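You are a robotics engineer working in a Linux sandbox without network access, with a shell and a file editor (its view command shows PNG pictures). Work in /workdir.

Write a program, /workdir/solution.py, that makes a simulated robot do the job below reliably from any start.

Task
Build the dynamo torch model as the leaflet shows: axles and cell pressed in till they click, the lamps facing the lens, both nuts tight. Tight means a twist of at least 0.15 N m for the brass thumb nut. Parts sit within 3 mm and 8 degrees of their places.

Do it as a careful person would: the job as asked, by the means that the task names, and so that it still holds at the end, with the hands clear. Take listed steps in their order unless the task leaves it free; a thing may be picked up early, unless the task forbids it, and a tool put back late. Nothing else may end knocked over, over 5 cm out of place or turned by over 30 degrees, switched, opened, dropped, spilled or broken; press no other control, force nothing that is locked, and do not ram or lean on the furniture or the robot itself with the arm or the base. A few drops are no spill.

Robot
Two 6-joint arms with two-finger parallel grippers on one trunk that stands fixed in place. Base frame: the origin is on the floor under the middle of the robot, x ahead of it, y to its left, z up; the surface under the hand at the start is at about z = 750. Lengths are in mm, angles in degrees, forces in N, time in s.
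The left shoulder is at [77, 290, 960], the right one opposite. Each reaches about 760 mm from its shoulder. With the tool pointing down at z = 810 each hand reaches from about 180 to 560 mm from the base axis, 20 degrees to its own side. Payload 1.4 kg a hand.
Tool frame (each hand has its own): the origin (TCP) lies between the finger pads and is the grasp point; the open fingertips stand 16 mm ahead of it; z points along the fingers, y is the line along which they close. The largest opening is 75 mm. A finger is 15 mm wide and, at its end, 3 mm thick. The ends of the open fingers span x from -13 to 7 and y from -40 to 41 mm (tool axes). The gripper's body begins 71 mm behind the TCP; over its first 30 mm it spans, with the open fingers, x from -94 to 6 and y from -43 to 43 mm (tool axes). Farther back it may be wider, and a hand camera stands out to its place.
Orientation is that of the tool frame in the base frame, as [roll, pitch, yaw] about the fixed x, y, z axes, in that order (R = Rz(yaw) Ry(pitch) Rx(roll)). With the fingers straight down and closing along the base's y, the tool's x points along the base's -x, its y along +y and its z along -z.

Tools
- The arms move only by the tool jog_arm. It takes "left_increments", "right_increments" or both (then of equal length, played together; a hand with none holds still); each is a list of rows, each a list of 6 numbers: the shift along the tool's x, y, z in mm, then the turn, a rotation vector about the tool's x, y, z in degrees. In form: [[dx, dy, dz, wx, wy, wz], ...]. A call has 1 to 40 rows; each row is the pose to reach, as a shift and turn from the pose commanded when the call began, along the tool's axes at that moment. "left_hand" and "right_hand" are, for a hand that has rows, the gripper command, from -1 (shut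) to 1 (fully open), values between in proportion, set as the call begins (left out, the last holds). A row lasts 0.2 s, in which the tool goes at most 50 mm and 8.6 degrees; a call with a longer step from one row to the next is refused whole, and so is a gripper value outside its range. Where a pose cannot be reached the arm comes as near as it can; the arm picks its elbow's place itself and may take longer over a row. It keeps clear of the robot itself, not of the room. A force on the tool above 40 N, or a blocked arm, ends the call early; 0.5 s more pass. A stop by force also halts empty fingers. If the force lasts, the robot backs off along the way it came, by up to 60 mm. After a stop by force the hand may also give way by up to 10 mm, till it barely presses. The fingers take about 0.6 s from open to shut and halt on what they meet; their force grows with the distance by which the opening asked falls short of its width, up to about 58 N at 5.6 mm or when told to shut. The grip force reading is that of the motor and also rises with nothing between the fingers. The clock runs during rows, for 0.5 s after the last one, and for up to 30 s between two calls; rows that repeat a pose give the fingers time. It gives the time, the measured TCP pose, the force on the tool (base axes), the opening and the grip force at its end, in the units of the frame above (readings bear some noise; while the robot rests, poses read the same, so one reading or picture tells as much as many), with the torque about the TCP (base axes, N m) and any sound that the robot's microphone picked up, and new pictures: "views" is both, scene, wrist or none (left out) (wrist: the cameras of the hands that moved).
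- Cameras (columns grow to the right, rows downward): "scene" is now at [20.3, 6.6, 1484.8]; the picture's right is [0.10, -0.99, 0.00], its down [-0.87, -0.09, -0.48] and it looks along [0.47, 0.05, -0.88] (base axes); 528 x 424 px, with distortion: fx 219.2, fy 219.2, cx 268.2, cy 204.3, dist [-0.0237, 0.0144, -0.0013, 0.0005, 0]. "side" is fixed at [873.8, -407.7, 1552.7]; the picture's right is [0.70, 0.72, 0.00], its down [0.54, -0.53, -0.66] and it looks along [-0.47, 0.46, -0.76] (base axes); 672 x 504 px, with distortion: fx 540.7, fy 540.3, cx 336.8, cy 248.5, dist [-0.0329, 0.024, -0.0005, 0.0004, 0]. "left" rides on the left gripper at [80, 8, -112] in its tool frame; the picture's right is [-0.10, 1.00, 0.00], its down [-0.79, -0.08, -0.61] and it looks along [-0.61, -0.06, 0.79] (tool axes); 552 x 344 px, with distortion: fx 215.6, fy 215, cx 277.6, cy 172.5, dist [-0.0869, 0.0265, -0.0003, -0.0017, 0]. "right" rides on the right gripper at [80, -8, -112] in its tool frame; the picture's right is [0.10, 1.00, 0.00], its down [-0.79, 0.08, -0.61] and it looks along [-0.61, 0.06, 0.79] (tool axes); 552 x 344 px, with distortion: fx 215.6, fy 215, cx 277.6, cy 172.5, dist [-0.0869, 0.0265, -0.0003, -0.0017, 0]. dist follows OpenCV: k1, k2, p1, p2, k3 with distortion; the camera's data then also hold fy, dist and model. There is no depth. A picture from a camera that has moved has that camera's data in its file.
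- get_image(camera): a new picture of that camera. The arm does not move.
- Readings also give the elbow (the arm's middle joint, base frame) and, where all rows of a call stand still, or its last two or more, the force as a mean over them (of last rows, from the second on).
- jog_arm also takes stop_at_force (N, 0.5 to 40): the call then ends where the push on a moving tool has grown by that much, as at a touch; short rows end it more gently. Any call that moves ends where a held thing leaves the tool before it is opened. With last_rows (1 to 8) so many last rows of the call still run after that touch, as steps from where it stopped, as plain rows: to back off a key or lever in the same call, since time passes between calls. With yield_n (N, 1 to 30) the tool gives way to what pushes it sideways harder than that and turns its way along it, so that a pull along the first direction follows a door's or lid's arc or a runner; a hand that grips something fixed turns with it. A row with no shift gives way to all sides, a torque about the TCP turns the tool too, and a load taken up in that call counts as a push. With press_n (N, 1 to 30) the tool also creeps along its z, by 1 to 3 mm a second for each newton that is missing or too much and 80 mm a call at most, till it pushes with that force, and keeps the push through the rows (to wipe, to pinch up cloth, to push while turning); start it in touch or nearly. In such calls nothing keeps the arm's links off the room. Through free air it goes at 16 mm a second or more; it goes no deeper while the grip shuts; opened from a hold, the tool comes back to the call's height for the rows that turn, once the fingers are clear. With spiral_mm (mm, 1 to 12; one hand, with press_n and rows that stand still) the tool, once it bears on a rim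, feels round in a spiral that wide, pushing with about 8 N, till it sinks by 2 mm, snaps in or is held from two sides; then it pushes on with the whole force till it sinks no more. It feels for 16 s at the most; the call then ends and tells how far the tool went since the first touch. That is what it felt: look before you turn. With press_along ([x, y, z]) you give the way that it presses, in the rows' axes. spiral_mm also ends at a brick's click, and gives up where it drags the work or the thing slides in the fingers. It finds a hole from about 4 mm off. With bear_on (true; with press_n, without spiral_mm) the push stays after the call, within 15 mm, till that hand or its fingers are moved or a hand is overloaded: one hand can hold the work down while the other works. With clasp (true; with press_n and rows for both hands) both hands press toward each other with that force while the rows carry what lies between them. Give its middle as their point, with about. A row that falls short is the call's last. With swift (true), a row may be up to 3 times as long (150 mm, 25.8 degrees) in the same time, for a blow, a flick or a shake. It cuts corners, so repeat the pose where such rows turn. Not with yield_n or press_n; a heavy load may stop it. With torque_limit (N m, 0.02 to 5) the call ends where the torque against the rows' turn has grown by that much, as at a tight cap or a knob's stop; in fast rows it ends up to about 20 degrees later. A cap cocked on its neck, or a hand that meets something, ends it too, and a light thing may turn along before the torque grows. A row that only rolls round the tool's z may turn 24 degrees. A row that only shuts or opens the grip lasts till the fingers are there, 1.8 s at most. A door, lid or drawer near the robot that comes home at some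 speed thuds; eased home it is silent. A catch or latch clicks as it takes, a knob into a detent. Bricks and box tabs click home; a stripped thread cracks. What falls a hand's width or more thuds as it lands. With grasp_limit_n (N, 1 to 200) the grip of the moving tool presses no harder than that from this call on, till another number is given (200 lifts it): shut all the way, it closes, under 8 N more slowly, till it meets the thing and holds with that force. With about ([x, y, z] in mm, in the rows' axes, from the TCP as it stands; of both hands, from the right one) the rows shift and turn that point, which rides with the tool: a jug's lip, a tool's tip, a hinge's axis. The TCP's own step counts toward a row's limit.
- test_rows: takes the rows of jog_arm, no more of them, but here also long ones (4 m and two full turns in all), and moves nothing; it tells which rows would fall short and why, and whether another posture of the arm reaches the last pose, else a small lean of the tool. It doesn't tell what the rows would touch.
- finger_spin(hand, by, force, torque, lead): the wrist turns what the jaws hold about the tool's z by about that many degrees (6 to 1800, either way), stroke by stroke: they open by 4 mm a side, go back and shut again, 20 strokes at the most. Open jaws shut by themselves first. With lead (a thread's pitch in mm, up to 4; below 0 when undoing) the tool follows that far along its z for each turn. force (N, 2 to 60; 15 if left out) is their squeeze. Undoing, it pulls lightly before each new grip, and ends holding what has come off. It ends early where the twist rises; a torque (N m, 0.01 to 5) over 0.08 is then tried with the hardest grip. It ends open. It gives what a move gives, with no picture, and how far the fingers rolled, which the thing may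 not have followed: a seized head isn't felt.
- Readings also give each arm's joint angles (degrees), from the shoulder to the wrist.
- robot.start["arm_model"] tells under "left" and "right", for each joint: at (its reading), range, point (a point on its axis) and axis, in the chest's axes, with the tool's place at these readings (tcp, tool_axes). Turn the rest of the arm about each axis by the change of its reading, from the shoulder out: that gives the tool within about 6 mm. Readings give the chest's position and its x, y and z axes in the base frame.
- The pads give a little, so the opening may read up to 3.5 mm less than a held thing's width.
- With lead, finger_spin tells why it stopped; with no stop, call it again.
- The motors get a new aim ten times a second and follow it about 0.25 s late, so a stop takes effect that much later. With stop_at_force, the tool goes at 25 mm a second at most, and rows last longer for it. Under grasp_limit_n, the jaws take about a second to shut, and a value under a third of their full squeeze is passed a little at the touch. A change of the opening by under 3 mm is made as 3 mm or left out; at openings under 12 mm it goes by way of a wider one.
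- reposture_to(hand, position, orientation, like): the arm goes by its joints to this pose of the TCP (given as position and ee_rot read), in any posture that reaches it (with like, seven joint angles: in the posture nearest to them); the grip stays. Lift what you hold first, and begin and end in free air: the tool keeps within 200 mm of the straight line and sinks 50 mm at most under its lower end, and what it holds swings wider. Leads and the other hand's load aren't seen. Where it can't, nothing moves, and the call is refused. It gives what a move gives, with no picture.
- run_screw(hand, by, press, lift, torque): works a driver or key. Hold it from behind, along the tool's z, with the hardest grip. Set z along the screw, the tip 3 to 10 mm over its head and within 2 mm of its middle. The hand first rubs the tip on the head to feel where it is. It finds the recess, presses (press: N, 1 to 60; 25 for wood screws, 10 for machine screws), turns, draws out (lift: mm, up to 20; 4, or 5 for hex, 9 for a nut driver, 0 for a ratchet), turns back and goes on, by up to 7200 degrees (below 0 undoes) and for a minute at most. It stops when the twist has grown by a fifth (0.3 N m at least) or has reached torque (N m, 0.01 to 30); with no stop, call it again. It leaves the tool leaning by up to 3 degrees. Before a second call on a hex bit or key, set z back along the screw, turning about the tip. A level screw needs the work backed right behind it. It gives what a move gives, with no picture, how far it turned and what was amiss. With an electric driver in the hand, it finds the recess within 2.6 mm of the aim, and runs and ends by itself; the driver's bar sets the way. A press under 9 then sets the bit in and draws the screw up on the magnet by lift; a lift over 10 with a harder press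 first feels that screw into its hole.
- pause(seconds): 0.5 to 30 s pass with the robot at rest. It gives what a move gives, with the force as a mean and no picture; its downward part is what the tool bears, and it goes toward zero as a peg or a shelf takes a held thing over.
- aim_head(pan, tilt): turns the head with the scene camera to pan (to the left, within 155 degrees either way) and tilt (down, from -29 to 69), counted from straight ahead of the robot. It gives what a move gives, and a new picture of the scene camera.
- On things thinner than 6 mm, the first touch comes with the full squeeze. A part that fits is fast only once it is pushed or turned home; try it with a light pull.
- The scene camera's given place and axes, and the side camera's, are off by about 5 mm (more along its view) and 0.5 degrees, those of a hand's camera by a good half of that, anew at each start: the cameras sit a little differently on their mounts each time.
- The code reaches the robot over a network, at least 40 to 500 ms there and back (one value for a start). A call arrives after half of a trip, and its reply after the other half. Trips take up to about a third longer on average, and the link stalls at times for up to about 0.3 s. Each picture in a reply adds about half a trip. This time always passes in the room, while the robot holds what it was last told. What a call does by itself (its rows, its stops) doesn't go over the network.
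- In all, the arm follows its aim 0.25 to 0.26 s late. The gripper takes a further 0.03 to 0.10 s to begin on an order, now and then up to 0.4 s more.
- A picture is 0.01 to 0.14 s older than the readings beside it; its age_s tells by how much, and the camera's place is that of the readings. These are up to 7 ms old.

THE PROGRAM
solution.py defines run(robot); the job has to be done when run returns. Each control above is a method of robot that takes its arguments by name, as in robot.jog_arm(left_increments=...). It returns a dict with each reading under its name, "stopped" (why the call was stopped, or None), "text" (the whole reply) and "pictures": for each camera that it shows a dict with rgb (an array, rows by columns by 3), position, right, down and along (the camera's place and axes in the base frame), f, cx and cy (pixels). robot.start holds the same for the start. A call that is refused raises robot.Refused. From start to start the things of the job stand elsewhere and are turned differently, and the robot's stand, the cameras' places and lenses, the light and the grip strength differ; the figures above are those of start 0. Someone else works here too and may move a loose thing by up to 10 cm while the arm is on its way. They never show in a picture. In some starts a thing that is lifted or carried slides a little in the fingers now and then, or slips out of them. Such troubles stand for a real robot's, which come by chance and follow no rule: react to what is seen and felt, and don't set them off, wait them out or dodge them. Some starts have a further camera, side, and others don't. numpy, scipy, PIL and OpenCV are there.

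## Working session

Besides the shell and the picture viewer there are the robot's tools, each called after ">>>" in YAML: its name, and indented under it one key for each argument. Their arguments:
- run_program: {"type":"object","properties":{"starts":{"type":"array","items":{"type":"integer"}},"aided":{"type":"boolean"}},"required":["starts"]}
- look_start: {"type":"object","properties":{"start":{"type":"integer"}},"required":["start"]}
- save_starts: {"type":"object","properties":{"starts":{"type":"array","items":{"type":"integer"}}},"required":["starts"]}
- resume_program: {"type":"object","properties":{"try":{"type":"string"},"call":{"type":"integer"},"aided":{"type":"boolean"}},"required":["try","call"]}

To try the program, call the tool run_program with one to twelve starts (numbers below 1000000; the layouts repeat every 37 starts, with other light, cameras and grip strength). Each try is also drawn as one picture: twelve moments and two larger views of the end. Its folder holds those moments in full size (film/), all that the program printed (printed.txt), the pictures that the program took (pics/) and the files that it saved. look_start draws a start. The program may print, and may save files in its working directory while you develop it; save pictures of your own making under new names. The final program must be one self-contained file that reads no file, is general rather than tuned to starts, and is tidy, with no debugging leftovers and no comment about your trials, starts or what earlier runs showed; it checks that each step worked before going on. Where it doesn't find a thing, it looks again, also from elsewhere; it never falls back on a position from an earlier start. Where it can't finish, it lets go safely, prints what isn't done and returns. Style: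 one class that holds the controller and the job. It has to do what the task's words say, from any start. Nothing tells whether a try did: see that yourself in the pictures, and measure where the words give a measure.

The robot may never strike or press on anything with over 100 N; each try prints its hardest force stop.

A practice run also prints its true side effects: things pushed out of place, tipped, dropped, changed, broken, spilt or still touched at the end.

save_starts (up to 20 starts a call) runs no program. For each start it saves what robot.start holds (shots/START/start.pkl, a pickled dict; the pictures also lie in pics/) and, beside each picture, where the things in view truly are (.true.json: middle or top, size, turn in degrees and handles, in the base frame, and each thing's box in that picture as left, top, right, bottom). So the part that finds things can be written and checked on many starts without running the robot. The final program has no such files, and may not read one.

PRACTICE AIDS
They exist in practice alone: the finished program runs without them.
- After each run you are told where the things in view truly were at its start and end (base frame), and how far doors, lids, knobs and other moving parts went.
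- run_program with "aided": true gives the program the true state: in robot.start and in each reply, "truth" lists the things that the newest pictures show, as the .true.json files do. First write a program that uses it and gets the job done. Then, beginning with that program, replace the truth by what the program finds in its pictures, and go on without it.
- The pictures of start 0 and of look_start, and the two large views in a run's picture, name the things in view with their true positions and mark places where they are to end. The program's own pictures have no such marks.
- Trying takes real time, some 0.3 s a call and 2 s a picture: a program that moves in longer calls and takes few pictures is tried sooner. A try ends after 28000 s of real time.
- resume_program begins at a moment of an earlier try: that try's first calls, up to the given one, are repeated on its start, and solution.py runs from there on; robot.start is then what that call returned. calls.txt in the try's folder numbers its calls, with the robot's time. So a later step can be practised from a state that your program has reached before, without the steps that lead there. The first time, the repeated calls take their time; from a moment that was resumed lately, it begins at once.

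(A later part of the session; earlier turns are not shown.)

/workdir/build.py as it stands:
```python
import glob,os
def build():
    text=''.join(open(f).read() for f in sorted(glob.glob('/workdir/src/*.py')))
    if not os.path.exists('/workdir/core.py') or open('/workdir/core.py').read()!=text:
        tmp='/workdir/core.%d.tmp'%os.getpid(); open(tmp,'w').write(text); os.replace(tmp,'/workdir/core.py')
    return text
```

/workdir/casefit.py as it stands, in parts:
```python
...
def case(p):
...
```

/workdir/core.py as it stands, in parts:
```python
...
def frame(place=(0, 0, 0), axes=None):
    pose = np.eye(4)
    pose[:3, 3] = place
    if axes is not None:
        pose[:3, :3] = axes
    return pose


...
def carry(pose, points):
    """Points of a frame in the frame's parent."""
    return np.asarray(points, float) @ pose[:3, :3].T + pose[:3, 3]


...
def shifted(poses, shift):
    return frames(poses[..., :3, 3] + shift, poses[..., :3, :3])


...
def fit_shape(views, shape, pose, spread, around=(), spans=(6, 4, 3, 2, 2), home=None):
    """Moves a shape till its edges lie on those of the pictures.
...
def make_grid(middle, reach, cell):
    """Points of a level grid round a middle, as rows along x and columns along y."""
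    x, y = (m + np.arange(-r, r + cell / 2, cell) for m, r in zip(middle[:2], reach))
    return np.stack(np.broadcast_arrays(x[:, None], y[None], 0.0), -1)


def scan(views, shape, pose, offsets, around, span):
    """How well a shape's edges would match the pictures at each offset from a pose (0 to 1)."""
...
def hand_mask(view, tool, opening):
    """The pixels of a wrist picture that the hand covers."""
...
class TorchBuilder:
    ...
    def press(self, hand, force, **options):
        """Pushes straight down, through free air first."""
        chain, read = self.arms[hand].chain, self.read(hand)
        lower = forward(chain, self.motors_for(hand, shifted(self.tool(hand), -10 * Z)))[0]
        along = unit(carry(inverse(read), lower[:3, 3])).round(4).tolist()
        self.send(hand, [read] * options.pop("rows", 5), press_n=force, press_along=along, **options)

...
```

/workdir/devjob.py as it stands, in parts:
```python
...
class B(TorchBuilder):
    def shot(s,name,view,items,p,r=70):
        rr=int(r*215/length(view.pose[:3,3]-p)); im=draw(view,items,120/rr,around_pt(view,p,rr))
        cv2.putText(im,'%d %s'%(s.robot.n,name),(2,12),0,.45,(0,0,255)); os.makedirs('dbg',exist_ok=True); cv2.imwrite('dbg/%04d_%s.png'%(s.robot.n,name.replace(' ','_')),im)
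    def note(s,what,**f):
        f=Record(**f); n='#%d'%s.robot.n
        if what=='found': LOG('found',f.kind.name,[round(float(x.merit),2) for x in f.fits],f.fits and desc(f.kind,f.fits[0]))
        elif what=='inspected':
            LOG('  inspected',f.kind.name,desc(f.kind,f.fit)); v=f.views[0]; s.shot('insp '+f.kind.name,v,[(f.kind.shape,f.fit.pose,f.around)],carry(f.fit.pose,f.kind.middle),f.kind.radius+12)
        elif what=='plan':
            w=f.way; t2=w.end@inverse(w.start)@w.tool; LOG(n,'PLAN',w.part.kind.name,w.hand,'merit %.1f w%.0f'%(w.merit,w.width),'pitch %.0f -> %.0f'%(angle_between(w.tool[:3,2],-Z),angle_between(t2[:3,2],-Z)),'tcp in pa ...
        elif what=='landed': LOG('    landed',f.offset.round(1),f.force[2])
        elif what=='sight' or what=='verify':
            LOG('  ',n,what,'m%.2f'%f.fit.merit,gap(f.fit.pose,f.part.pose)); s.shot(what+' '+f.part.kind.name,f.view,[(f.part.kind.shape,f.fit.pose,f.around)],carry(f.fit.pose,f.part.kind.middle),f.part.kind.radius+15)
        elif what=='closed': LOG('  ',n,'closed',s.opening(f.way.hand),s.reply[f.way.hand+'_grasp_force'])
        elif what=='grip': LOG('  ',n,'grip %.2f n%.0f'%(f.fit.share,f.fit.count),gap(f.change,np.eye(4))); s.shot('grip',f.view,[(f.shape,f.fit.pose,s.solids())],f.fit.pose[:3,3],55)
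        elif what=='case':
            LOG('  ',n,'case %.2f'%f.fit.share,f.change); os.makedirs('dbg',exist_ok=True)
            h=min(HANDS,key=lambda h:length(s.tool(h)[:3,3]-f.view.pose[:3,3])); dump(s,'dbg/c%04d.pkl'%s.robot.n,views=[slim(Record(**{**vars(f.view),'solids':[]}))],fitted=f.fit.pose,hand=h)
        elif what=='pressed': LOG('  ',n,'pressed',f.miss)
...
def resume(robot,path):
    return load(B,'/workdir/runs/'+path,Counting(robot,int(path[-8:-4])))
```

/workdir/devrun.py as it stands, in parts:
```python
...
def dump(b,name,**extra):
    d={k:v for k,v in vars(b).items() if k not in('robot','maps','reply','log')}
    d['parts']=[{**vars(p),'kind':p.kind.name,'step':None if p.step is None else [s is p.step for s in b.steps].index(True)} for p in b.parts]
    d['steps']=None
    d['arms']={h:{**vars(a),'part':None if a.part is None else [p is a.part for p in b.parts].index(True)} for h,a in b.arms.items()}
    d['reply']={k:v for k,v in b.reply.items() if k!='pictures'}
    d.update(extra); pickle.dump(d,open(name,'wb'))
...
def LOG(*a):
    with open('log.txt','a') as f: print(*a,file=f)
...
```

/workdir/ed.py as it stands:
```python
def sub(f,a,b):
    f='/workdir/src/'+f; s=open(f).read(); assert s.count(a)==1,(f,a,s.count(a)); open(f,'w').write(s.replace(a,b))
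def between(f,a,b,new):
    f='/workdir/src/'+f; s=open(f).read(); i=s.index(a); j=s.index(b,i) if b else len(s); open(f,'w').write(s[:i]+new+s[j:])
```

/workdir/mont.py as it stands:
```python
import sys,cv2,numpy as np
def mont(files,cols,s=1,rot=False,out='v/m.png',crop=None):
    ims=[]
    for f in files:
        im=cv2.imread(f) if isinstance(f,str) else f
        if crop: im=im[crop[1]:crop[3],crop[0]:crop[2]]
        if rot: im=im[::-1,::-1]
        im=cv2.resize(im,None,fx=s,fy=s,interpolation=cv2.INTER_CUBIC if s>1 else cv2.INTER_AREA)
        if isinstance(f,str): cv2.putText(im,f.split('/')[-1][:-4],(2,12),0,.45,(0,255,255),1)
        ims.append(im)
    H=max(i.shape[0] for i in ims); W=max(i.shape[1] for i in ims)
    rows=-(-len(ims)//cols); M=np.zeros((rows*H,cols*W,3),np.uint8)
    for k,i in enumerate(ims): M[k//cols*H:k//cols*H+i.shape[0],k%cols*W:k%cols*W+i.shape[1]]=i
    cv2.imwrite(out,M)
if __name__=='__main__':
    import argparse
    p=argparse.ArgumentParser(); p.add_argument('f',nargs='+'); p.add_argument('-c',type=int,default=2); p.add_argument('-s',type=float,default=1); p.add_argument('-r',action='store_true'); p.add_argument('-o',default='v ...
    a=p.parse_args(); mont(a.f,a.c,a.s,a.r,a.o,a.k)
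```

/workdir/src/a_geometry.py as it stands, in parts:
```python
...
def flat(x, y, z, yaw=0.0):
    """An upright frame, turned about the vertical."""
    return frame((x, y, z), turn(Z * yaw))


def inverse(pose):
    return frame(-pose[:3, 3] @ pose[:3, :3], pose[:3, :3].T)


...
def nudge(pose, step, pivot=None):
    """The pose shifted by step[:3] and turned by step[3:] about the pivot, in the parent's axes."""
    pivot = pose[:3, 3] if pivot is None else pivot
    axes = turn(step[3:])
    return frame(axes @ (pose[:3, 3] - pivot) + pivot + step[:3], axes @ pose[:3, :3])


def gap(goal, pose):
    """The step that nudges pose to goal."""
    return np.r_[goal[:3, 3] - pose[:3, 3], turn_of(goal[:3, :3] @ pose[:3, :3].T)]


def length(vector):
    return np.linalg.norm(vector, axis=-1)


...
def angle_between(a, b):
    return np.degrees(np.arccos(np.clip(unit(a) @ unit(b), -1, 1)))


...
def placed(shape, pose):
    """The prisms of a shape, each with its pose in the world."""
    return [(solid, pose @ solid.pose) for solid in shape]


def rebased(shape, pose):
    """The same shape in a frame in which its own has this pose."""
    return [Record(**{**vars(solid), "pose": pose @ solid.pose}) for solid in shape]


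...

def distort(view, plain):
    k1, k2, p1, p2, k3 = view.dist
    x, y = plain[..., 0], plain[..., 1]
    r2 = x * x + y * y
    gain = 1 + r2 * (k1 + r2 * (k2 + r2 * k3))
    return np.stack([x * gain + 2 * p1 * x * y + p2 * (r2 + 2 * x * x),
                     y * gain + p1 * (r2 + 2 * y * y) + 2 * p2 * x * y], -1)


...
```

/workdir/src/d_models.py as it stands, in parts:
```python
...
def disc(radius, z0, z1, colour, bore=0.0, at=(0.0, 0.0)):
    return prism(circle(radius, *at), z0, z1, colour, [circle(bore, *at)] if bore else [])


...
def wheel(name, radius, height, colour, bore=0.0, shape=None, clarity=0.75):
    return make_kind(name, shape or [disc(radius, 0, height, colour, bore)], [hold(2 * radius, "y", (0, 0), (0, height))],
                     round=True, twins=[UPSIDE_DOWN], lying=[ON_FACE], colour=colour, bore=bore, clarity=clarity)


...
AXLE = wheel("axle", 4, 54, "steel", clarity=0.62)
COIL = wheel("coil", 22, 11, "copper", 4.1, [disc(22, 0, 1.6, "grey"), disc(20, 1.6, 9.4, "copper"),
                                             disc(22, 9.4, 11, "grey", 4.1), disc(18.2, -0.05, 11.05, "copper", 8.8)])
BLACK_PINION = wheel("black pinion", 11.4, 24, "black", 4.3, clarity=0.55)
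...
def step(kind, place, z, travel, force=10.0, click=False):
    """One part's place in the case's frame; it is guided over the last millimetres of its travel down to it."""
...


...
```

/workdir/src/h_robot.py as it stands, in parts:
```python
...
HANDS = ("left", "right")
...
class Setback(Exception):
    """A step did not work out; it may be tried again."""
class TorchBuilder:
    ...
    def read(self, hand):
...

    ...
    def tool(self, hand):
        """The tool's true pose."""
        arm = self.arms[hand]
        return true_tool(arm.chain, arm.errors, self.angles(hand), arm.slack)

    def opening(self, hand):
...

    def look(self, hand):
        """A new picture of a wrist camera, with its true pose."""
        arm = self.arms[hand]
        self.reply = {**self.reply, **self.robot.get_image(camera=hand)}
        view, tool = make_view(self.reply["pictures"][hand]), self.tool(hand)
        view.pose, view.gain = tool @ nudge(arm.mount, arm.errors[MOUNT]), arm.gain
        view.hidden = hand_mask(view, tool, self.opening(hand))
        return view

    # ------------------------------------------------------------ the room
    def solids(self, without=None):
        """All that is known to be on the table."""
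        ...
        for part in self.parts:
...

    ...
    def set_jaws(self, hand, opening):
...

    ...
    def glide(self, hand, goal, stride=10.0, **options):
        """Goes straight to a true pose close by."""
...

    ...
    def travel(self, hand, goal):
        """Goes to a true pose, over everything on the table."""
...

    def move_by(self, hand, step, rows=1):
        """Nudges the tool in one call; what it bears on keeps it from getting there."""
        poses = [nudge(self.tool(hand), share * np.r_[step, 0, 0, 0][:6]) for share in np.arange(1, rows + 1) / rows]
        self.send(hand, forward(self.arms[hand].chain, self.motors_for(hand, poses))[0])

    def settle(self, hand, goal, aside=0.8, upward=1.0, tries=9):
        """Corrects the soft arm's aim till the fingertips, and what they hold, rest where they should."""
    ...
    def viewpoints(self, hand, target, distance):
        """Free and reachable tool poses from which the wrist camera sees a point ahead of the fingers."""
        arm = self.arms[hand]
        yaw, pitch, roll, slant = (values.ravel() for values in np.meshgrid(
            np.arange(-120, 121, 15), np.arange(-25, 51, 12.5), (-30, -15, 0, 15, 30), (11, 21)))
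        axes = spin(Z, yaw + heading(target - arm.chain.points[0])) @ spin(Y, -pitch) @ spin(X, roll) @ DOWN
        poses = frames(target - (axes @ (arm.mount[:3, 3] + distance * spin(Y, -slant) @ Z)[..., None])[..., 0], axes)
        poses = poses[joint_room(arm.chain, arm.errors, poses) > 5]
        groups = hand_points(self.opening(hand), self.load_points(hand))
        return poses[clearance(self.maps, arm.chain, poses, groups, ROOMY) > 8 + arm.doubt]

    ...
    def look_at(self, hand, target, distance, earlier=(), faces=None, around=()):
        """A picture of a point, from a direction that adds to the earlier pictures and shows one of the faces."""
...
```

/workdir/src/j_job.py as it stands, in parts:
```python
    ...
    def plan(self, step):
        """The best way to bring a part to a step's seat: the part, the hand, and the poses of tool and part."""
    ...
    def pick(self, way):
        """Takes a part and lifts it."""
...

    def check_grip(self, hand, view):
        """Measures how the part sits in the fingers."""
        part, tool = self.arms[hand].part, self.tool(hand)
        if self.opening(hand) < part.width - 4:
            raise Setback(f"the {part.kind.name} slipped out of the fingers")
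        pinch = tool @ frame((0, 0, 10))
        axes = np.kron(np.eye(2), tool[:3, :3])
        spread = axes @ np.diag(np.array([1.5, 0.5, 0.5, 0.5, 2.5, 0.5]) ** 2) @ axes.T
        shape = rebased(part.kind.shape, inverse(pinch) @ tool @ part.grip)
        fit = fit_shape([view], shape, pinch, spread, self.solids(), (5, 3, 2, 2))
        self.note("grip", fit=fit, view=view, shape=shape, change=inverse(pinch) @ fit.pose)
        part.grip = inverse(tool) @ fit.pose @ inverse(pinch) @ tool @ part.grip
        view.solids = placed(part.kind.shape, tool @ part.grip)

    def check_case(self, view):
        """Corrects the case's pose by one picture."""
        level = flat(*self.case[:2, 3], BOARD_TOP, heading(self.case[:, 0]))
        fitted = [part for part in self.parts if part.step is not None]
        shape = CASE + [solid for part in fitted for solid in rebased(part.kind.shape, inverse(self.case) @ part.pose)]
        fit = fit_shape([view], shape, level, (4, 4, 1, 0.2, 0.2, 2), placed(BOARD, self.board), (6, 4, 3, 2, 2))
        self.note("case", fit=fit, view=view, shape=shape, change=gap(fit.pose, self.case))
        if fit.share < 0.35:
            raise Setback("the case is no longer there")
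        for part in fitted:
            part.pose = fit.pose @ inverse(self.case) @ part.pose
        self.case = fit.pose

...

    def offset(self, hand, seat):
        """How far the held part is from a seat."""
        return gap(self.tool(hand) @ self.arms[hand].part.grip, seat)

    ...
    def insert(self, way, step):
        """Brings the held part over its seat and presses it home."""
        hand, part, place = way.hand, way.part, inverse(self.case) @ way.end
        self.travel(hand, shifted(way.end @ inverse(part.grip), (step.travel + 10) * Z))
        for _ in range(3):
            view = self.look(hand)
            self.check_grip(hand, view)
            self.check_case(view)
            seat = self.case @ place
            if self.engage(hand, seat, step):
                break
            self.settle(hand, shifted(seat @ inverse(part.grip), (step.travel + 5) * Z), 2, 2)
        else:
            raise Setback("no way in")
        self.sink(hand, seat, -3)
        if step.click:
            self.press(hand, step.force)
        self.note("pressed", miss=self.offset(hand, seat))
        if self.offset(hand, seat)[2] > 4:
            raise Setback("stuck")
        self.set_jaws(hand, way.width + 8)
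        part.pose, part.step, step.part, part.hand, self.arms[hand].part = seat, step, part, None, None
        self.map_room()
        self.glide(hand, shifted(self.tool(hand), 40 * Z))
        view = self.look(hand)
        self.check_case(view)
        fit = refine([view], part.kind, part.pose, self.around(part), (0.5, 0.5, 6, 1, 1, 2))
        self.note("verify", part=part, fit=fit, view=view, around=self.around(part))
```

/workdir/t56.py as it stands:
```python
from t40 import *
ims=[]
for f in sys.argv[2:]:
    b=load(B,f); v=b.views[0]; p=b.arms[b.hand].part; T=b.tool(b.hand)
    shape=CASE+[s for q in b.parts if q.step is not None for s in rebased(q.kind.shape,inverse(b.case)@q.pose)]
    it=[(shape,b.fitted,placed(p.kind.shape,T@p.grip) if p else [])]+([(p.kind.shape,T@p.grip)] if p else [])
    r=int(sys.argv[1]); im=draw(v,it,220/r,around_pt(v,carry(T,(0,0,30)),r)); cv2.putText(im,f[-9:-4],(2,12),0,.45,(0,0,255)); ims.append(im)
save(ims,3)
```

View /workdir/v/m.png

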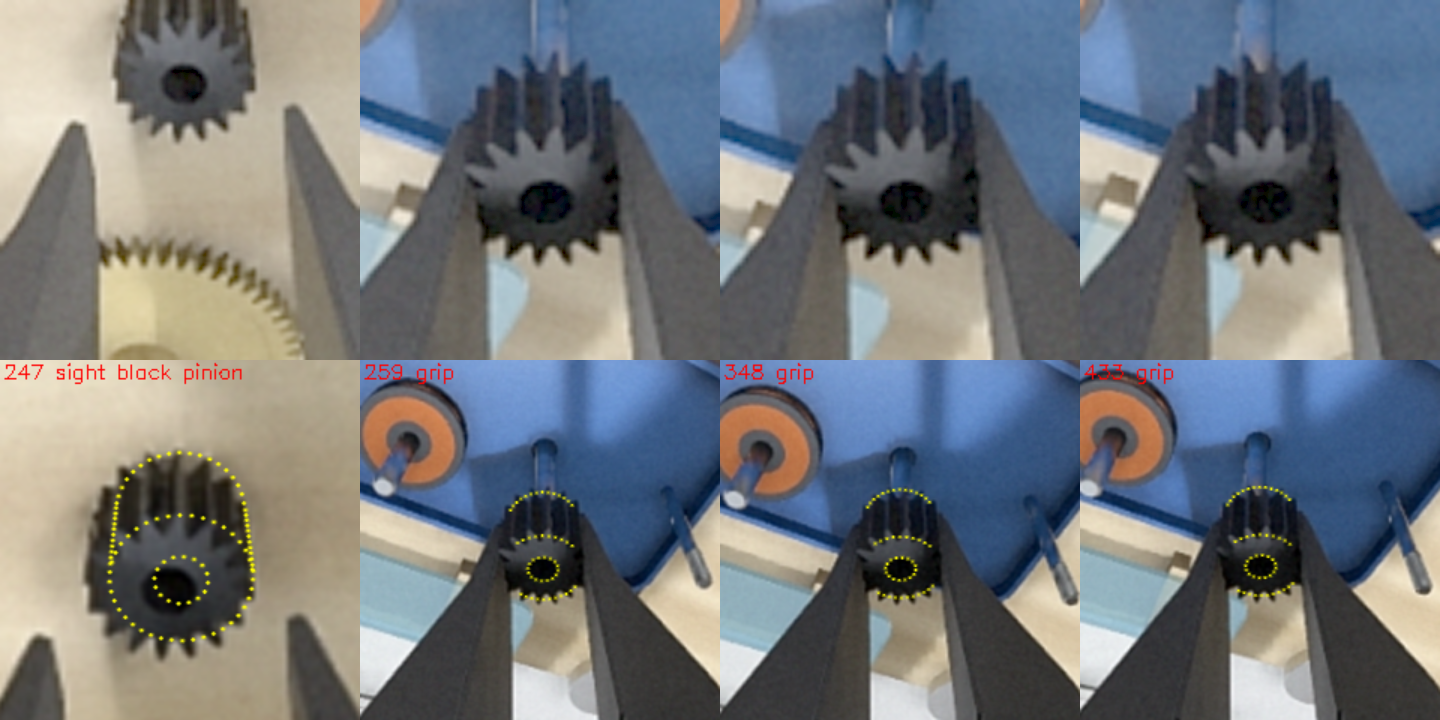

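```bash
cd /workdir; sed -i "s/('robot','maps','reply','log')/('robot','maps','reply','log','note','send')/" devrun.py; rm v/m.png
```

```text
(no output)
```

>>> resume_program:
  try: "025_start2"
  call: 257
  aided: true

```text
start 2: the program ran to its end; ended at 696 s after 94 calls; force stops 0; side effects: model drive is still touched; picture: runs/028_start2/film.png
truly, at the start (base frame, mm): torch model case middle [355.0, 195.0, 805.0], turned -90.0 degrees; toothed lever middle [254.0, 465.0, 765.0], turned -153.0 degrees; black pinion middle [367.0, 535.0, 772.0], turned -90.0 degrees; copper coil middle [392.0, 410.0, 766.0], turned -90.0 degrees; model flywheel middle [522.0, 382.0, 766.0], turned 148.0 degrees; short white pinion middle [226.0, 234.0, 767.0], turned 179.0 degrees; yellow gear middle [467.0, 515.0, 769.0], turned -90.0 degrees; red switch block middle [237.0, 84.0, 770.0], turned 71.0 degrees; lamp board middle [251.0, -16.0, 780.0], turned -123.0 degrees; model reflector middle [391.0, -77.0, 778.0], turned 160.0 degrees; model lens middle [337.0, -145.0, 780.0], turned -90.0 degrees; spacer sleeve middle [339.0, -59.0, 784.0], turned 63.0 degrees; spacer sleeve middle [452.0, -75.0, 784.0], turned -94.0 degrees; clear cover middle [492.0, 195.0, 776.0], turned -90.0 degrees; steel axle middle [487.0, -20.0, 787.0], turned -90.0 degrees; steel axle middle [487.0, -75.0, 787.0], turned -90.0 degrees
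truly, at the end (base frame, mm): torch model case middle [355.0, 195.0, 805.0], turned -90.0 degrees; toothed lever middle [254.0, 465.0, 765.0], turned -153.0 degrees; black pinion middle [371.0, 268.0, 850.0], turned 0.0 degrees; copper coil middle [387.0, 213.0, 792.0], turned 134.0 degrees; model flywheel middle [522.0, 382.0, 766.0], turned 148.0 degrees; short white pinion middle [226.0, 234.0, 767.0], turned 179.0 degrees; yellow gear middle [467.0, 515.0, 769.0], turned -90.0 degrees; red switch block middle [237.0, 84.0, 770.0], turned 71.0 degrees; lamp board middle [251.0, -16.0, 780.0], turned -123.0 degrees; model reflector middle [391.0, -77.0, 778.0], turned 160.0 degrees; model lens middle [337.0, -145.0, 780.0], turned -90.0 degrees; spacer sleeve middle [339.0, -59.0, 784.0], turned 63.0 degrees; spacer sleeve middle [452.0, -75.0, 784.0], turned -94.0 degrees; clear cover middle [492.0, 195.0, 776.0], turned -90.0 degrees; steel axle middle [375.0, 270.0, 805.0], turned 15.0 degrees; steel axle middle [387.0, 213.0, 805.0], turned -30.0 degrees
```

```bash
cd /workdir; cat runs/028_start2/log.txt | cut -c1-250; python t56.py 75 runs/028_start2/dbg/c*.pkl
```

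```text
   #259 grip 0.53 n36 [ 0.54 -0.07 -0.02 -0.01  1.09  0.  ]
   #259 case 0.83 [ 0.09 -0.03 -0.81 -0.04 -0.13 -0.07]
tool x heading 105 [('black pinion', None), ('steel axle', None), ('steel axle', None)] [380.65 266.8  869.34] [379.25 266.77 855.51]
  landed [ 0.6  3.2  0.9  0.8 -0.4 -0.1]
    rub [ 1.5  4.1  0.4  0.6 -0.5  0.2] [0.7, 0.4, 2.5]
    rub [ 1.7  4.8  0.3  0.7 -0.7  0.3] [0.9, 0.6, 1.9]
    rub [ 1.6  5.   0.2  0.7 -0.7  0.2] [0.3, 0.5, 2.8]
   #277 grip 0.60 n42 [ 0.74 -0.07  0.05 -0.01  3.4  -0.  ]
   #277 case 0.76 [ 0.37  0.48  0.47  0.06 -0.01  0.11]
tool x heading 90 [('black pinion', None), ('steel axle', None), ('steel axle', None)] [380.04 267.18 866.89] [379.47 267.23 856.05]
  landed [ 1.8  0.2  0.8  0.4 -0.6  0.3]
    rub [ 2.1  0.5  0.5  0.6 -0.7  0.2] [0.2, 0.5, 3.7]
    rub [ 2.   0.8  0.4  0.6 -0.7  0.2] [0.1, 0.5, 4.4]
    rub [ 2.1  1.5  0.6  0.6 -0.8  0.1] [0.4, 0.8, 3.6]
   #298 grip 0.54 n40 [-0.16  0.14 -0.02 -0.04  0.69  0.01]
   #298 case 0.81 [ 0.11 -0.2  -0.35 -0.06  0.25 -0.02]
tool x heading 150 [('black pinion', None), ('steel axle', None), ('steel axle', None)] [379.62 263.69 869.54] [379.83 267.08 855.55]
  landed [ 1.1  2.3  0.3  0.4 -0.4  0.1]
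    rub [ 1.2  3.  -0.   0.8 -0.3  0.3] [0.7, -0.1, 5.5]
    rub [ 0.9  4.  -0.4  0.7 -0.4  0.3] [-0.4, 0.3, 5.1]
    rub [ 0.8  3.6 -0.3  0.7 -0.6  0.2] [-0.2, 0.5, 5.8]
   #317 grip 0.54 n38 [ 0.48  0.09  0.02 -0.03  1.68  0.  ]
   #317 case 0.80 [0.2  0.48 0.23 0.1  0.11 0.08]
tool x heading -150 [('black pinion', None), ('steel axle', None), ('steel axle', None)] [379.23 264.19 867.63] [380.04 267.5  855.88]
  landed [ 1.2  0.7 -0.4  0.2 -0.6 -0.3]
    rub [ 1.3  1.4 -0.7  0.4 -0.7 -0.2] [-0.5, -0.4, 4.9]
    rub [ 1.   0.9 -0.6  0.3 -0.7 -0.3] [0.1, 0.0, 4.5]
    rub [ 0.6  1.3 -1.   0.3 -0.8 -0.3] [0.0, -0.2, 3.5]
   #336 grip 0.52 n36 [ 0.22 -0.05  0.1  -0.03  0.45  0.  ]
   #336 case 0.87 [ 0.1   0.04 -0.34  0.01  0.03  0.01]
tool x heading -90 [('black pinion', None), ('steel axle', None), ('steel axle', None)] [378.54 265.22 867.6 ] [380.15 267.53 855.54]
  landed [ 1.8  0.2 -0.6 -0.3 -0.8  0.2]
    rub [ 3.3  1.5 -0.9 -0.4 -0.8  0.5] [-0.5, 0.5, 4.0]
    rub [ 3.2  0.6 -0.8 -0.5 -0.9  0.4] [-0.2, -0.6, 3.7]
    rub [ 3.5  1.3 -1.  -0.5 -1.1  0.5] [-0.5, -0.5, 4.6]
```

View /workdir/v/m.png

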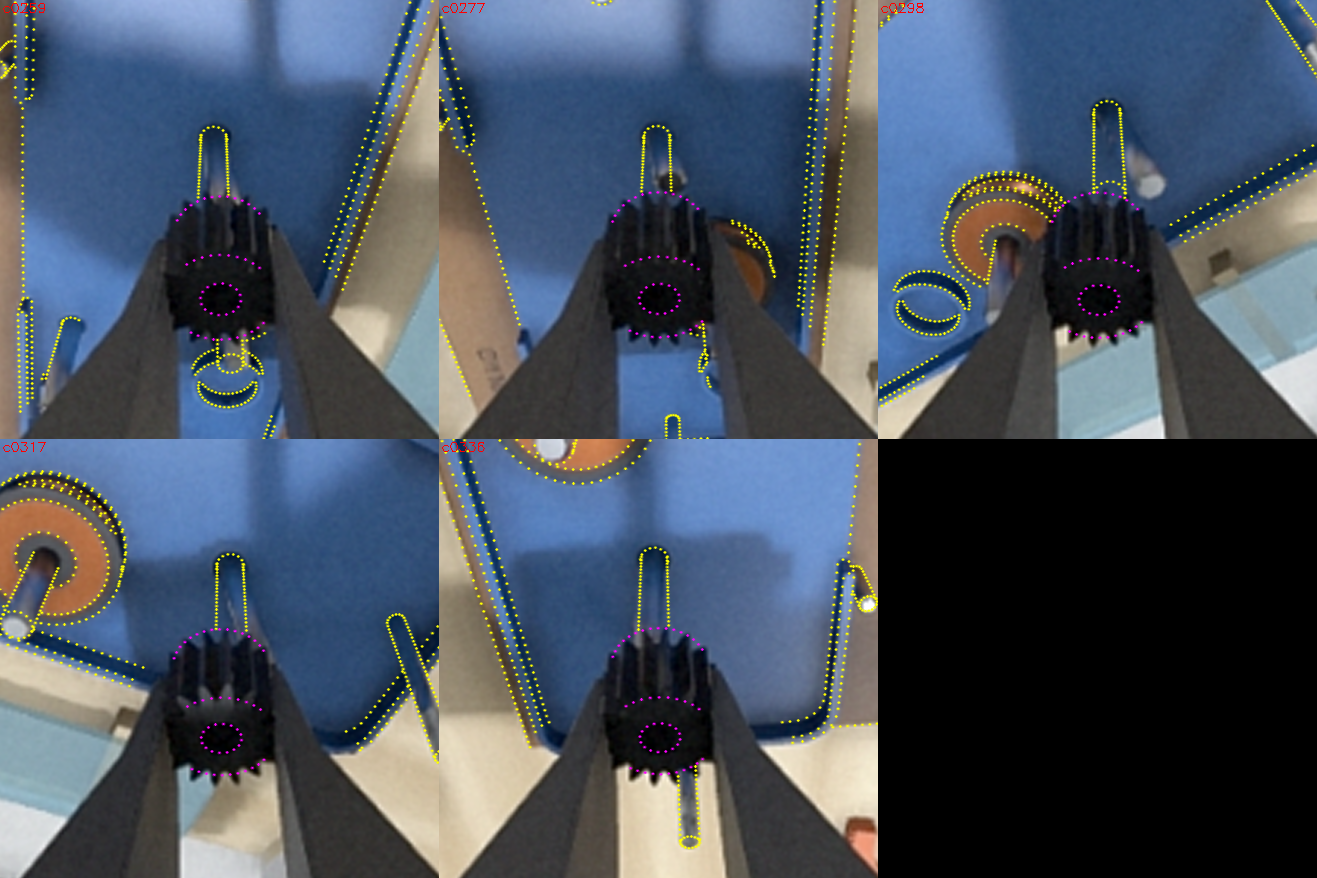

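```bash
cd /workdir
cat > solution.py <<'EOF'
import os; os.environ['OPENBLAS_NUM_THREADS']='1'
exec(open('/workdir/devjob.py').read())
def run(robot):
    b=resume(robot,'020_start2/s0244.pkl'); hand='left'; arm=b.arms[hand]; top=carry(b.case,(*HOLE_A,AXLE_TOP))
    T=frame(top+4*Z,DOWN); b.set_jaws(hand,26)
    def see(name):
        v=b.look(hand); t=[t for t in b.reply['truth'] if 'axle' in t['name']]; LOG(name,[{k:x[k] for k in x if k not in('name','box')} for x in t][:1])
        b.shot(name,v,[(AXLE.shape,b.steps[0].part.pose)],top-20*Z,30)
    b.travel(hand,shifted(T,40*Z)); see('start')
    def w(): return gap(b.tool(hand),T).round(1),b.reply[hand+'_wrist_force'],b.reply[hand+'_ft_torque']
    def grab(): b.glide(hand,T); b.settle(hand,T); b.set_jaws(hand,0); LOG('held',b.opening(hand),*w())
    def drop(name): b.set_jaws(hand,26); b.glide(hand,shifted(T,40*Z)); see(name)
    grab()
    for d in (Y,Y,Y,-Y,-Y,-Y,-Y,-Y,-Y): b.move_by(hand,3*d); LOG('  side',*w())
    drop('pushed')
    grab(); b.press(hand,30,rows=12); LOG('pressed',*w()); b.settle(hand,T,.5,3); drop('pressed')
    grab()
    for k in range(7): b.move_by(hand,2.5*Z); LOG('  pull',*w())
    b.press(hand,28,rows=5); LOG('pressed',*w()); drop('again')
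EOF
```

```text
(no output)
```

>>> resume_program:
  try: "020_start2"
  call: 244
  aided: true

```text
start 2: the program ran to its end; ended at 523 s after 47 calls; force stops 0; side effects: none; picture: runs/029_start2/film.png
truly, at the start (base frame, mm): torch model case middle [355.0, 195.0, 805.0], turned -90.0 degrees; toothed lever middle [254.0, 465.0, 765.0], turned -153.0 degrees; black pinion middle [367.0, 535.0, 772.0], turned -90.0 degrees; copper coil middle [392.0, 410.0, 766.0], turned -90.0 degrees; model flywheel middle [522.0, 382.0, 766.0], turned 148.0 degrees; short white pinion middle [226.0, 234.0, 767.0], turned 179.0 degrees; yellow gear middle [467.0, 515.0, 769.0], turned -90.0 degrees; red switch block middle [237.0, 84.0, 770.0], turned 71.0 degrees; lamp board middle [251.0, -16.0, 780.0], turned -123.0 degrees; model reflector middle [391.0, -77.0, 778.0], turned 160.0 degrees; model lens middle [337.0, -145.0, 780.0], turned -90.0 degrees; spacer sleeve middle [339.0, -59.0, 784.0], turned 63.0 degrees; spacer sleeve middle [452.0, -75.0, 784.0], turned -94.0 degrees; clear cover middle [492.0, 195.0, 776.0], turned -90.0 degrees; steel axle middle [487.0, -20.0, 787.0], turned -90.0 degrees; steel axle middle [487.0, -75.0, 787.0], turned -90.0 degrees
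truly, at the end (base frame, mm): torch model case middle [355.0, 195.0, 805.0], turned -90.0 degrees; toothed lever middle [254.0, 465.0, 765.0], turned -153.0 degrees; black pinion middle [367.0, 535.0, 772.0], turned -90.0 degrees; copper coil middle [387.0, 213.0, 792.0], turned 134.0 degrees; model flywheel middle [522.0, 382.0, 766.0], turned 148.0 degrees; short white pinion middle [226.0, 234.0, 767.0], turned 179.0 degrees; yellow gear middle [467.0, 515.0, 769.0], turned -90.0 degrees; red switch block middle [237.0, 84.0, 770.0], turned 71.0 degrees; lamp board middle [251.0, -16.0, 780.0], turned -123.0 degrees; model reflector middle [391.0, -77.0, 778.0], turned 160.0 degrees; model lens middle [337.0, -145.0, 780.0], turned -90.0 degrees; spacer sleeve middle [339.0, -59.0, 784.0], turned 63.0 degrees; spacer sleeve middle [452.0, -75.0, 784.0], turned -94.0 degrees; clear cover middle [492.0, 195.0, 776.0], turned -90.0 degrees; steel axle middle [350.0, 268.0, 790.0], turned 81.0 degrees; steel axle middle [387.0, 213.0, 805.0], turned -30.0 degrees
```

```bash
cd /workdir; cat runs/029_start2/log.txt | cut -c1-220; python mont.py runs/020_start2/dbg/*verify_axle* runs/029_start2/dbg/*.png -c 4 -s 1.3
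```

```text
start [{'centre': [373.0, 266.0, 805.0], 'size': [8.0, 8.0, 54.0], 'yaw': 25.0, 'tilt': 3, 'foot_top_z': [778.0, 832.0]}]
held 6.4 [ 0.1  0.5 -0.  -0.1  0.1  0.1] [-0.6, -0.2, 0.3] [0.02, 0.02, 0.04]
  side [ 0.5  1.1 -0.  -0.4  0.1  0.1] [-0.8, -0.7, -0.5] [-0.03, -0.02, 0.05]
  side [ 0.6  2.5  0.1 -1.   0.1  0.1] [-0.4, -0.6, 0.1] [0.03, 0.03, 0.0]
  side [ 0.8  3.4  0.1 -1.7  0.2  0.1] [-1.2, -1.1, 0.1] [-0.03, -0.04, 0.0]
  side [ 0.6  3.3 -0.2 -1.7  0.2  0.2] [0.7, 0.0, 0.8] [-0.09, 0.0, 0.0]
  side [ 0.4  2.4  0.1 -1.5  0.2  0.2] [-1.0, 0.0, 0.4] [-0.07, 0.02, 0.01]
  side [ 0.5  1.2 -0.1 -0.8  0.1  0.2] [0.1, 0.9, 1.7] [-0.02, 0.01, -0.03]
  side [ 0.3 -0.2 -0.  -0.2  0.1  0.2] [-0.5, 0.2, 0.7] [0.03, 0.0, 0.03]
  side [ 0.3 -1.1  0.2  0.5  0.1  0.2] [-0.8, 0.6, 1.0] [0.01, 0.0, 0.0]
  side [ 0.3 -2.1  0.   0.9  0.1  0.2] [-0.7, 1.1, 0.4] [0.03, -0.01, -0.01]
pushed [{'centre': [373.0, 265.0, 805.0], 'size': [8.0, 8.0, 54.0], 'yaw': 25.0, 'tilt': 2, 'foot_top_z': [778.0, 832.0]}]
held 6.7 [-0.5  0.6 -0.9 -0.1 -0.  -0.2] [0.5, -0.6, 0.1] [0.01, 0.03, 0.01]
   #267 jog_arm t500 {'press_n': 30} | 
pressed [ 0.1  0.7 -4.8 -0.2 -0.2 -0.2] [-1.6, 0.0, 28.2] [0.04, 0.02, -0.02]
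pressed [{'centre': [373.0, 265.0, 805.0], 'size': [8.0, 8.0, 54.0], 'yaw': 25.0, 'tilt': 2, 'foot_top_z': [778.0, 832.0]}]
held 6.4 [ 0.1  0.3 -0.1 -0.2 -0.1  0.1] [-0.3, 0.2, -0.3] [0.01, -0.03, 0.03]
  pull [-0.2  0.3  0.3 -0.2 -0.   0. ] [-0.7, 0.0, -3.1] [-0.01, -0.03, 0.02]
  pull [-0.5  0.6  0.7 -0.1 -0.   0. ] [0.9, 0.1, -4.4] [0.05, -0.04, 0.04]
  pull [-0.6  0.6  0.7 -0.1  0.1  0.1] [-0.4, 0.7, -5.8] [0.04, -0.04, 0.01]
  pull [-0.6  0.6  1.6 -0.1  0.1  0.1] [-0.9, 0.9, -7.7] [0.01, 0.0, 0.02]
  pull [-0.9  0.5  2.4 -0.1  0.2  0.1] [0.0, 0.3, -7.8] [0.02, -0.04, 0.02]
  pull [-0.5  0.5  3.7 -0.1  0.3  0.1] [-0.1, -1.0, -7.9] [0.01, -0.03, 0.03]
  pull [-0.6  1.  14.  -0.1  0.2  0.1] [0.7, 0.8, -0.5] [0.02, -0.04, 0.01]
   #288 jog_arm t520 {'press_n': 28} | 
pressed [ 2.5  0.6  6.1 -0.2 -0.7  0.1] [-0.5, -0.4, 12.5] [0.0, -0.03, 0.01]
again [{'centre': [350.0, 268.0, 790.0], 'size': [8.0, 8.0, 54.0], 'yaw': 81.0, 'tilt': 90, 'foot_top_z': [784.0, 796.0]}]
```

View /workdir/v/m.png

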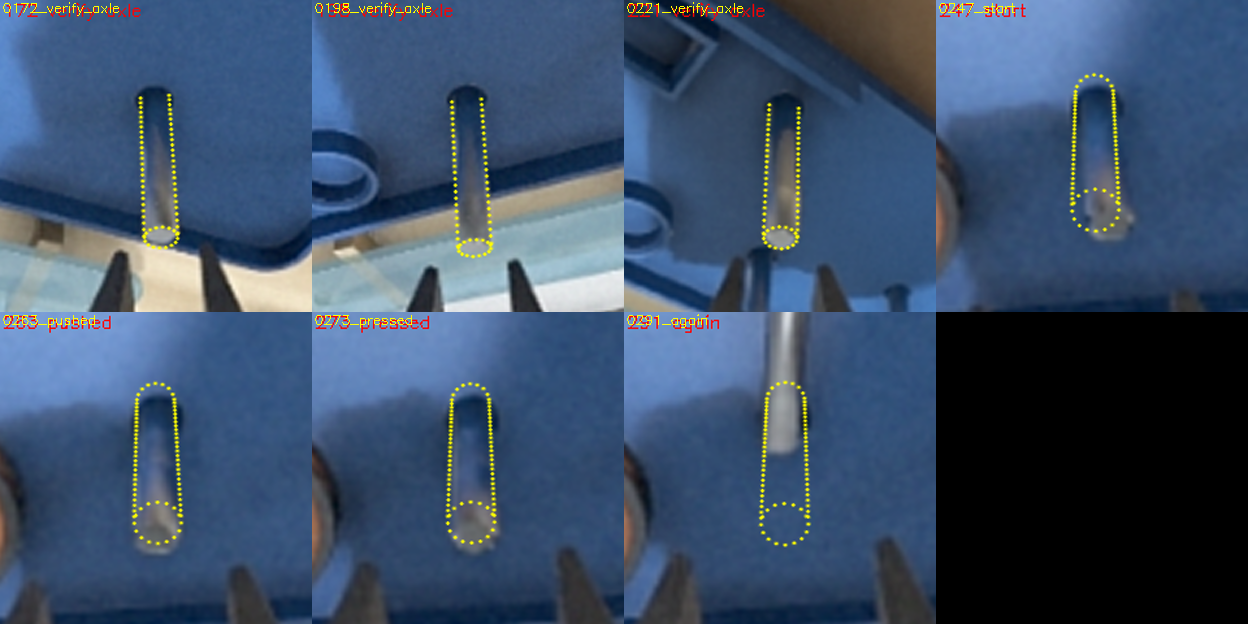

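```bash
cd /workdir
cat > e1.py <<'EOF'
from ed import *
sub('h_robot.py','''        poses = [nudge(self.tool(hand), share * np.r_[step, 0, 0, 0][:6]) for share in np.arange(1, rows + 1) / rows]
''','''        step = np.r_[step, 0, 0, 0][:6]
        rows = max(rows, 1 + int(length(step / (25, 25, 25, 5, 5, 5))))
        poses = [nudge(self.tool(hand), share * step) for share in np.arange(1, rows + 1) / rows]
''')
sub('h_robot.py','''(-30, -15, 0, 15, 30), (11, 21)))''','''(-30, -15, 0, 15, 30), slants))''')
sub('h_robot.py','''        arm = self.arms[hand]
        yaw, pitch, roll, slant =''','''        arm = self.arms[hand]
        slants = (11, 21) if arm.part is None else (2, 10)
        yaw, pitch, roll, slant =''')
sub('h_robot.py','''        view.hidden = hand_mask(view, tool, self.opening(hand))
''','''        view.hidden = hand_mask(view, tool, self.opening(hand))
        view.solids = [] if arm.part is None else placed(arm.part.kind.shape, tool @ arm.part.grip)
''')
between('j_job.py','''    def check_grip(''','''    def check_case''','''    def check_grip(self, hand, view):
        """Measures how the part sits in the fingers."""
        part, tool = self.arms[hand].part, self.tool(hand)
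        if self.opening(hand) < part.width - 4:
            raise Setback(f"the {part.kind.name} slipped out of the fingers")
        pinch = tool @ frame((0, 0, 10))
        axes = np.kron(np.eye(2), tool[:3, :3])
        spread = axes @ np.diag(np.array([1.5, 0.5, 0.3, 0.3, 0.5, 0.5]) ** 2) @ axes.T
        shape, view.solids = rebased(part.kind.shape, inverse(pinch) @ tool @ part.grip), []
        fit = fit_shape([view], shape, pinch, spread, self.solids(), (5, 3, 2, 2))
        self.note("grip", fit=fit, view=view, shape=shape, change=inverse(pinch) @ fit.pose)
        part.grip = inverse(tool) @ fit.pose @ inverse(pinch) @ tool @ part.grip
        view.solids = placed(part.kind.shape, tool @ part.grip)

''')
between('j_job.py','''    def offset(''','''        self.set_jaws(hand, way.width + 8)''',
'''    def check_lean(self, hand, axle):
        """Measures how an axle leans, as it can rock in its socket; returns the shift of its top."""
        views = []
        for _ in range(2):
            view = self.look_at(hand, carry(axle.pose, 54 * Z), 185, views, around=self.around(axle))
            if view is not None:
                before = self.case
                self.check_case(view)
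                for earlier in views:
                    move_view(earlier, self.case @ inverse(before))
                views.append(view)
        upright, around = self.case @ axle.step.seat, self.around(axle)
        offsets = make_grid((0, 0), (10, 10), 1).reshape(-1, 3)
        scores = scan(views, AXLE_END, upright, offsets, around, 1.3) - 0.012 * length(offsets)
        guess = nudge(upright, np.r_[0, 0, 0, np.degrees(np.cross(Z, offsets[scores.argmax()]) / 50)])
        fit = fit_shape(views, AXLE.shape, guess, (0.3, 0.3, 0.01, 2, 2, 0.01), around, (2, 2, 2))
        self.note("lean", fit=fit, views=views, around=around, axle=axle)
        axle.pose = fit.pose
        return (carry(axle.pose, 54 * Z) - carry(upright, 54 * Z)) * (1, 1, 0)

    def offset(self, hand, seat):
        """How far the held part is from a seat."""
        return gap(self.tool(hand) @ self.arms[hand].part.grip, seat)

    def sink(self, hand, seat, level):
        """Lowers the held part past a level over its seat, or till it lands with a few newtons; returns where it is."""
        owed = 0.0
        while True:
            before = self.offset(hand, seat)
            if before[2] < level - 2.5:
                return before
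            way = np.clip(before[2] - level + 2.5, 2.5, 7 if owed < 4 else 3)
            self.move_by(hand, -way * Z - before[:3] * (0.3, 0.3, 0) * (owed < 2), 2)
            after = self.offset(hand, seat)
            sunk = before[2] - after[2]
            owed = owed + way - sunk if sunk < 0.7 * way else max(min(owed, 3) + way - sunk, 0) / 2
            if sunk < 0.5 and owed > (4 if abs(after[2] - level) < 1.2 else 9):
                self.note("landed", offset=after, force=self.reply[hand + "_wrist_force"])
                self.move_by(hand, (owed - 2) * Z)
                return after

    def engage(self, hand, seat, step):
        """Feels for the way in: where the held part lands on the rim, it is lifted and tried at the likeliest place."""
        grip, places = self.arms[hand].part.grip, make_grid((0, 0), (3.5, 3.5), 0.25).reshape(-1, 3)
        chance = np.exp(-length(places) ** 2 / 1.3) + 0.05 * np.exp(-length(places) ** 2 / 10)
        catches = np.exp(-(length(places[:, None] - places) / 1.0) ** 4)
        drift = np.zeros(3)
        for count in range(8):
            aim = places[np.argmax(catches @ chance)]
            self.settle(hand, shifted(seat, aim - drift + (step.travel + 2.5) * Z) @ inverse(grip), 0.6, 1.5, 5)
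            start = self.offset(hand, shifted(seat, aim))
            landing = self.sink(hand, shifted(seat, aim), step.travel)
            if landing[2] < step.travel - 2:
                self.note("engaged", offset=self.offset(hand, seat), count=count)
                return True
            drift += ((landing - start)[:3] * (1, 1, 0) - drift) / (count + 2)
            chance *= 1 - 0.8 * np.exp(-(length((places - aim - landing[:3])[:, :2]) / 1.0) ** 4)
            self.move_by(hand, 5 * Z)
        return False

    def insert(self, way, step):
        """Brings the held part over its seat and presses it home."""
        hand, part, place = way.hand, way.part, inverse(self.case) @ way.end
        axles = [other.part for other in self.steps if other.kind is AXLE and other.part is not None
                 and length(gap(other.seat, step.seat)[:2]) < 1]
        for _ in range(4):
            lean = sum(self.check_lean(hand, axle) for axle in axles) + 0 * Z
            self.travel(hand, shifted(self.case @ place @ inverse(part.grip), (step.travel + 10) * Z))
            view = self.look(hand)
            self.check_grip(hand, view)
            self.check_case(view)
            seat = self.case @ place
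            if self.engage(hand, shifted(seat, lean), step):
                break
            self.settle(hand, shifted(seat @ inverse(part.grip), (step.travel + 8) * Z), 3, 2)
        else:
            raise Setback("no way in")
        self.sink(hand, seat, 0)
        if step.click:
            self.press(hand, step.force)
        self.note("pressed", miss=self.offset(hand, seat))
        if self.offset(hand, seat)[2] > 4:
            raise Setback("stuck")
        for axle in axles:
            axle.pose = self.case @ axle.step.seat
''')
sub('d_models.py','''COIL = wheel(''','''AXLE_END = [disc(4, 38, 54, "steel")]
COIL = wheel(''')
sub('a_geometry.py','''def distort(''','''def move_view(view, move):
    view.pose, view.solids = move @ view.pose, [(solid, move @ pose) for solid, pose in view.solids]


def distort(''')
s=open('devjob.py').read()
s=s.replace("elif what=='landed':","""elif what=='engaged': LOG('    ENGAGED',f.count,f.offset.round(1))
        elif what=='lean':
            top=carry(f.fit.pose,54*Z); T=[t for t in s.reply.get('truth',[]) if 'axle' in t['name'] and length(np.array(t['centre'][:2])-top[:2])<25]
            LOG('  ',n,'lean %.2f'%f.fit.share,(top-carry(s.case@f.axle.step.seat,54*Z))[:2],'tilt %.1f'%angle_between(f.fit.pose[:3,2],Z),[t.get('tilt',0) for t in T])
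            for k,v in enumerate(f.views): s.shot('lean%d'%k,v,[(AXLE.shape,f.fit.pose,f.around)],top-15*Z,25)
        elif what=='landed':""")
s=s.replace("""; os.makedirs('dbg',exist_ok=True)
            h=min(HANDS,key=lambda h:length(s.tool(h)[:3,3]-f.view.pose[:3,3])); dump(""","""
            h=min(HANDS,key=lambda h:length(s.tool(h)[:3,3]-f.view.pose[:3,3])); os.makedirs('dbg',exist_ok=True); dump(""")
s=s.replace("LOG('  ',n,'case %.2f'%f.fit.share,f.change)","(f.fit.share<.6 or length(f.change)>2) and LOG('  ',n,'case %.2f'%f.fit.share,f.change)")
open('devjob.py','w').write(s)
EOF
python e1.py; cat > solution.py <<'EOF'
import os; os.environ['OPENBLAS_NUM_THREADS']='1'
exec(open('/workdir/devjob.py').read())
def run(robot):
    b=resume(robot,'020_start2/s0244.pkl')
    p=[p for p in b.parts if p.kind is BLACK_PINION][0]; p.pose=flat(*carry(p.pose,p.kind.middle)[:2],760)
    for st in b.steps[4:17]:
        way=b.plan(st); b.pick(way); dump(b,'s%04d.pkl'%b.robot.n); b.insert(way,st); dump(b,'s%04d.pkl'%b.robot.n)
EOF
```

```text
(no output)
```

>>> resume_program:
  try: "020_start2"
  call: 244
  aided: true

```text
start 2: the program crashed; ended at 928 s after 416 calls; force stops 0; side effects: none; picture: runs/030_start2/film.png
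truly, at the start (base frame, mm): torch model case middle [355.0, 195.0, 805.0], turned -90.0 degrees; toothed lever middle [254.0, 465.0, 765.0], turned -153.0 degrees; black pinion middle [367.0, 535.0, 772.0], turned -90.0 degrees; copper coil middle [392.0, 410.0, 766.0], turned -90.0 degrees; model flywheel middle [522.0, 382.0, 766.0], turned 148.0 degrees; short white pinion middle [226.0, 234.0, 767.0], turned 179.0 degrees; yellow gear middle [467.0, 515.0, 769.0], turned -90.0 degrees; red switch block middle [237.0, 84.0, 770.0], turned 71.0 degrees; lamp board middle [251.0, -16.0, 780.0], turned -123.0 degrees; model reflector middle [391.0, -77.0, 778.0], turned 160.0 degrees; model lens middle [337.0, -145.0, 780.0], turned -90.0 degrees; spacer sleeve middle [339.0, -59.0, 784.0], turned 63.0 degrees; spacer sleeve middle [452.0, -75.0, 784.0], turned -94.0 degrees; clear cover middle [492.0, 195.0, 776.0], turned -90.0 degrees; steel axle middle [487.0, -20.0, 787.0], turned -90.0 degrees; steel axle middle [487.0, -75.0, 787.0], turned -90.0 degrees
truly, at the end (base frame, mm): torch model case middle [355.0, 195.0, 805.0], turned -90.0 degrees; toothed lever middle [332.0, 233.0, 791.0], turned -91.0 degrees; black pinion middle [372.0, 265.0, 798.0], turned -56.0 degrees; copper coil middle [387.0, 213.0, 792.0], turned 134.0 degrees; model flywheel middle [387.0, 213.0, 803.0], turned 42.0 degrees; short white pinion middle [388.0, 214.0, 816.0], turned 49.0 degrees; yellow gear middle [373.0, 265.0, 819.0], turned -151.0 degrees; red switch block middle [332.0, 137.0, 796.0], turned 90.0 degrees; lamp board middle [251.0, -16.0, 780.0], turned -123.0 degrees; model reflector middle [391.0, -77.0, 778.0], turned 161.0 degrees; model lens middle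 [337.0, -145.0, 780.0], turned -90.0 degrees; spacer sleeve middle [339.0, -59.0, 784.0], turned 63.0 degrees; spacer sleeve middle [452.0, -75.0, 784.0], turned -94.0 degrees; clear cover middle [492.0, 195.0, 776.0], turned -90.0 degrees; steel axle middle [372.0, 265.0, 805.0], turned 26.0 degrees; steel axle middle [387.0, 213.0, 805.0], turned -30.0 degrees
Traceback (most recent call last):
  File "solution.py", line 7, in run
    way=b.plan(st); b.pick(way); dump(b,'s%04d.pkl'%b.robot.n); b.insert(way,st); dump(b,'s%04d.pkl'%b.robot.n)
                                                                ~~~~~~~~^^^^^^^^
  File "/workdir/core.py", line 1742, in insert
    self.glide(hand, shifted(self.tool(hand), 40 * Z))
    ~~~~~~~~~~^^^^^^^^^^^^^^^^^^^^^^^^^^^^^^^^^^^^^^^^
  File "/workdir/core.py", line 1290, in glide
    self.follow(hand, self.motors_for(hand, path), stride, **options)
    ~~~~~~~~~~~^^^^^^^^^^^^^^^^^^^^^^^^^^^^^^^^^^^^^^^^^^^^^^^^^^^^^^
  File "/workdir/core.py", line 1275, in follow
    raise Setback(f"the {hand} arm fell short")
<run_path>.Setback: the left arm fell short
```

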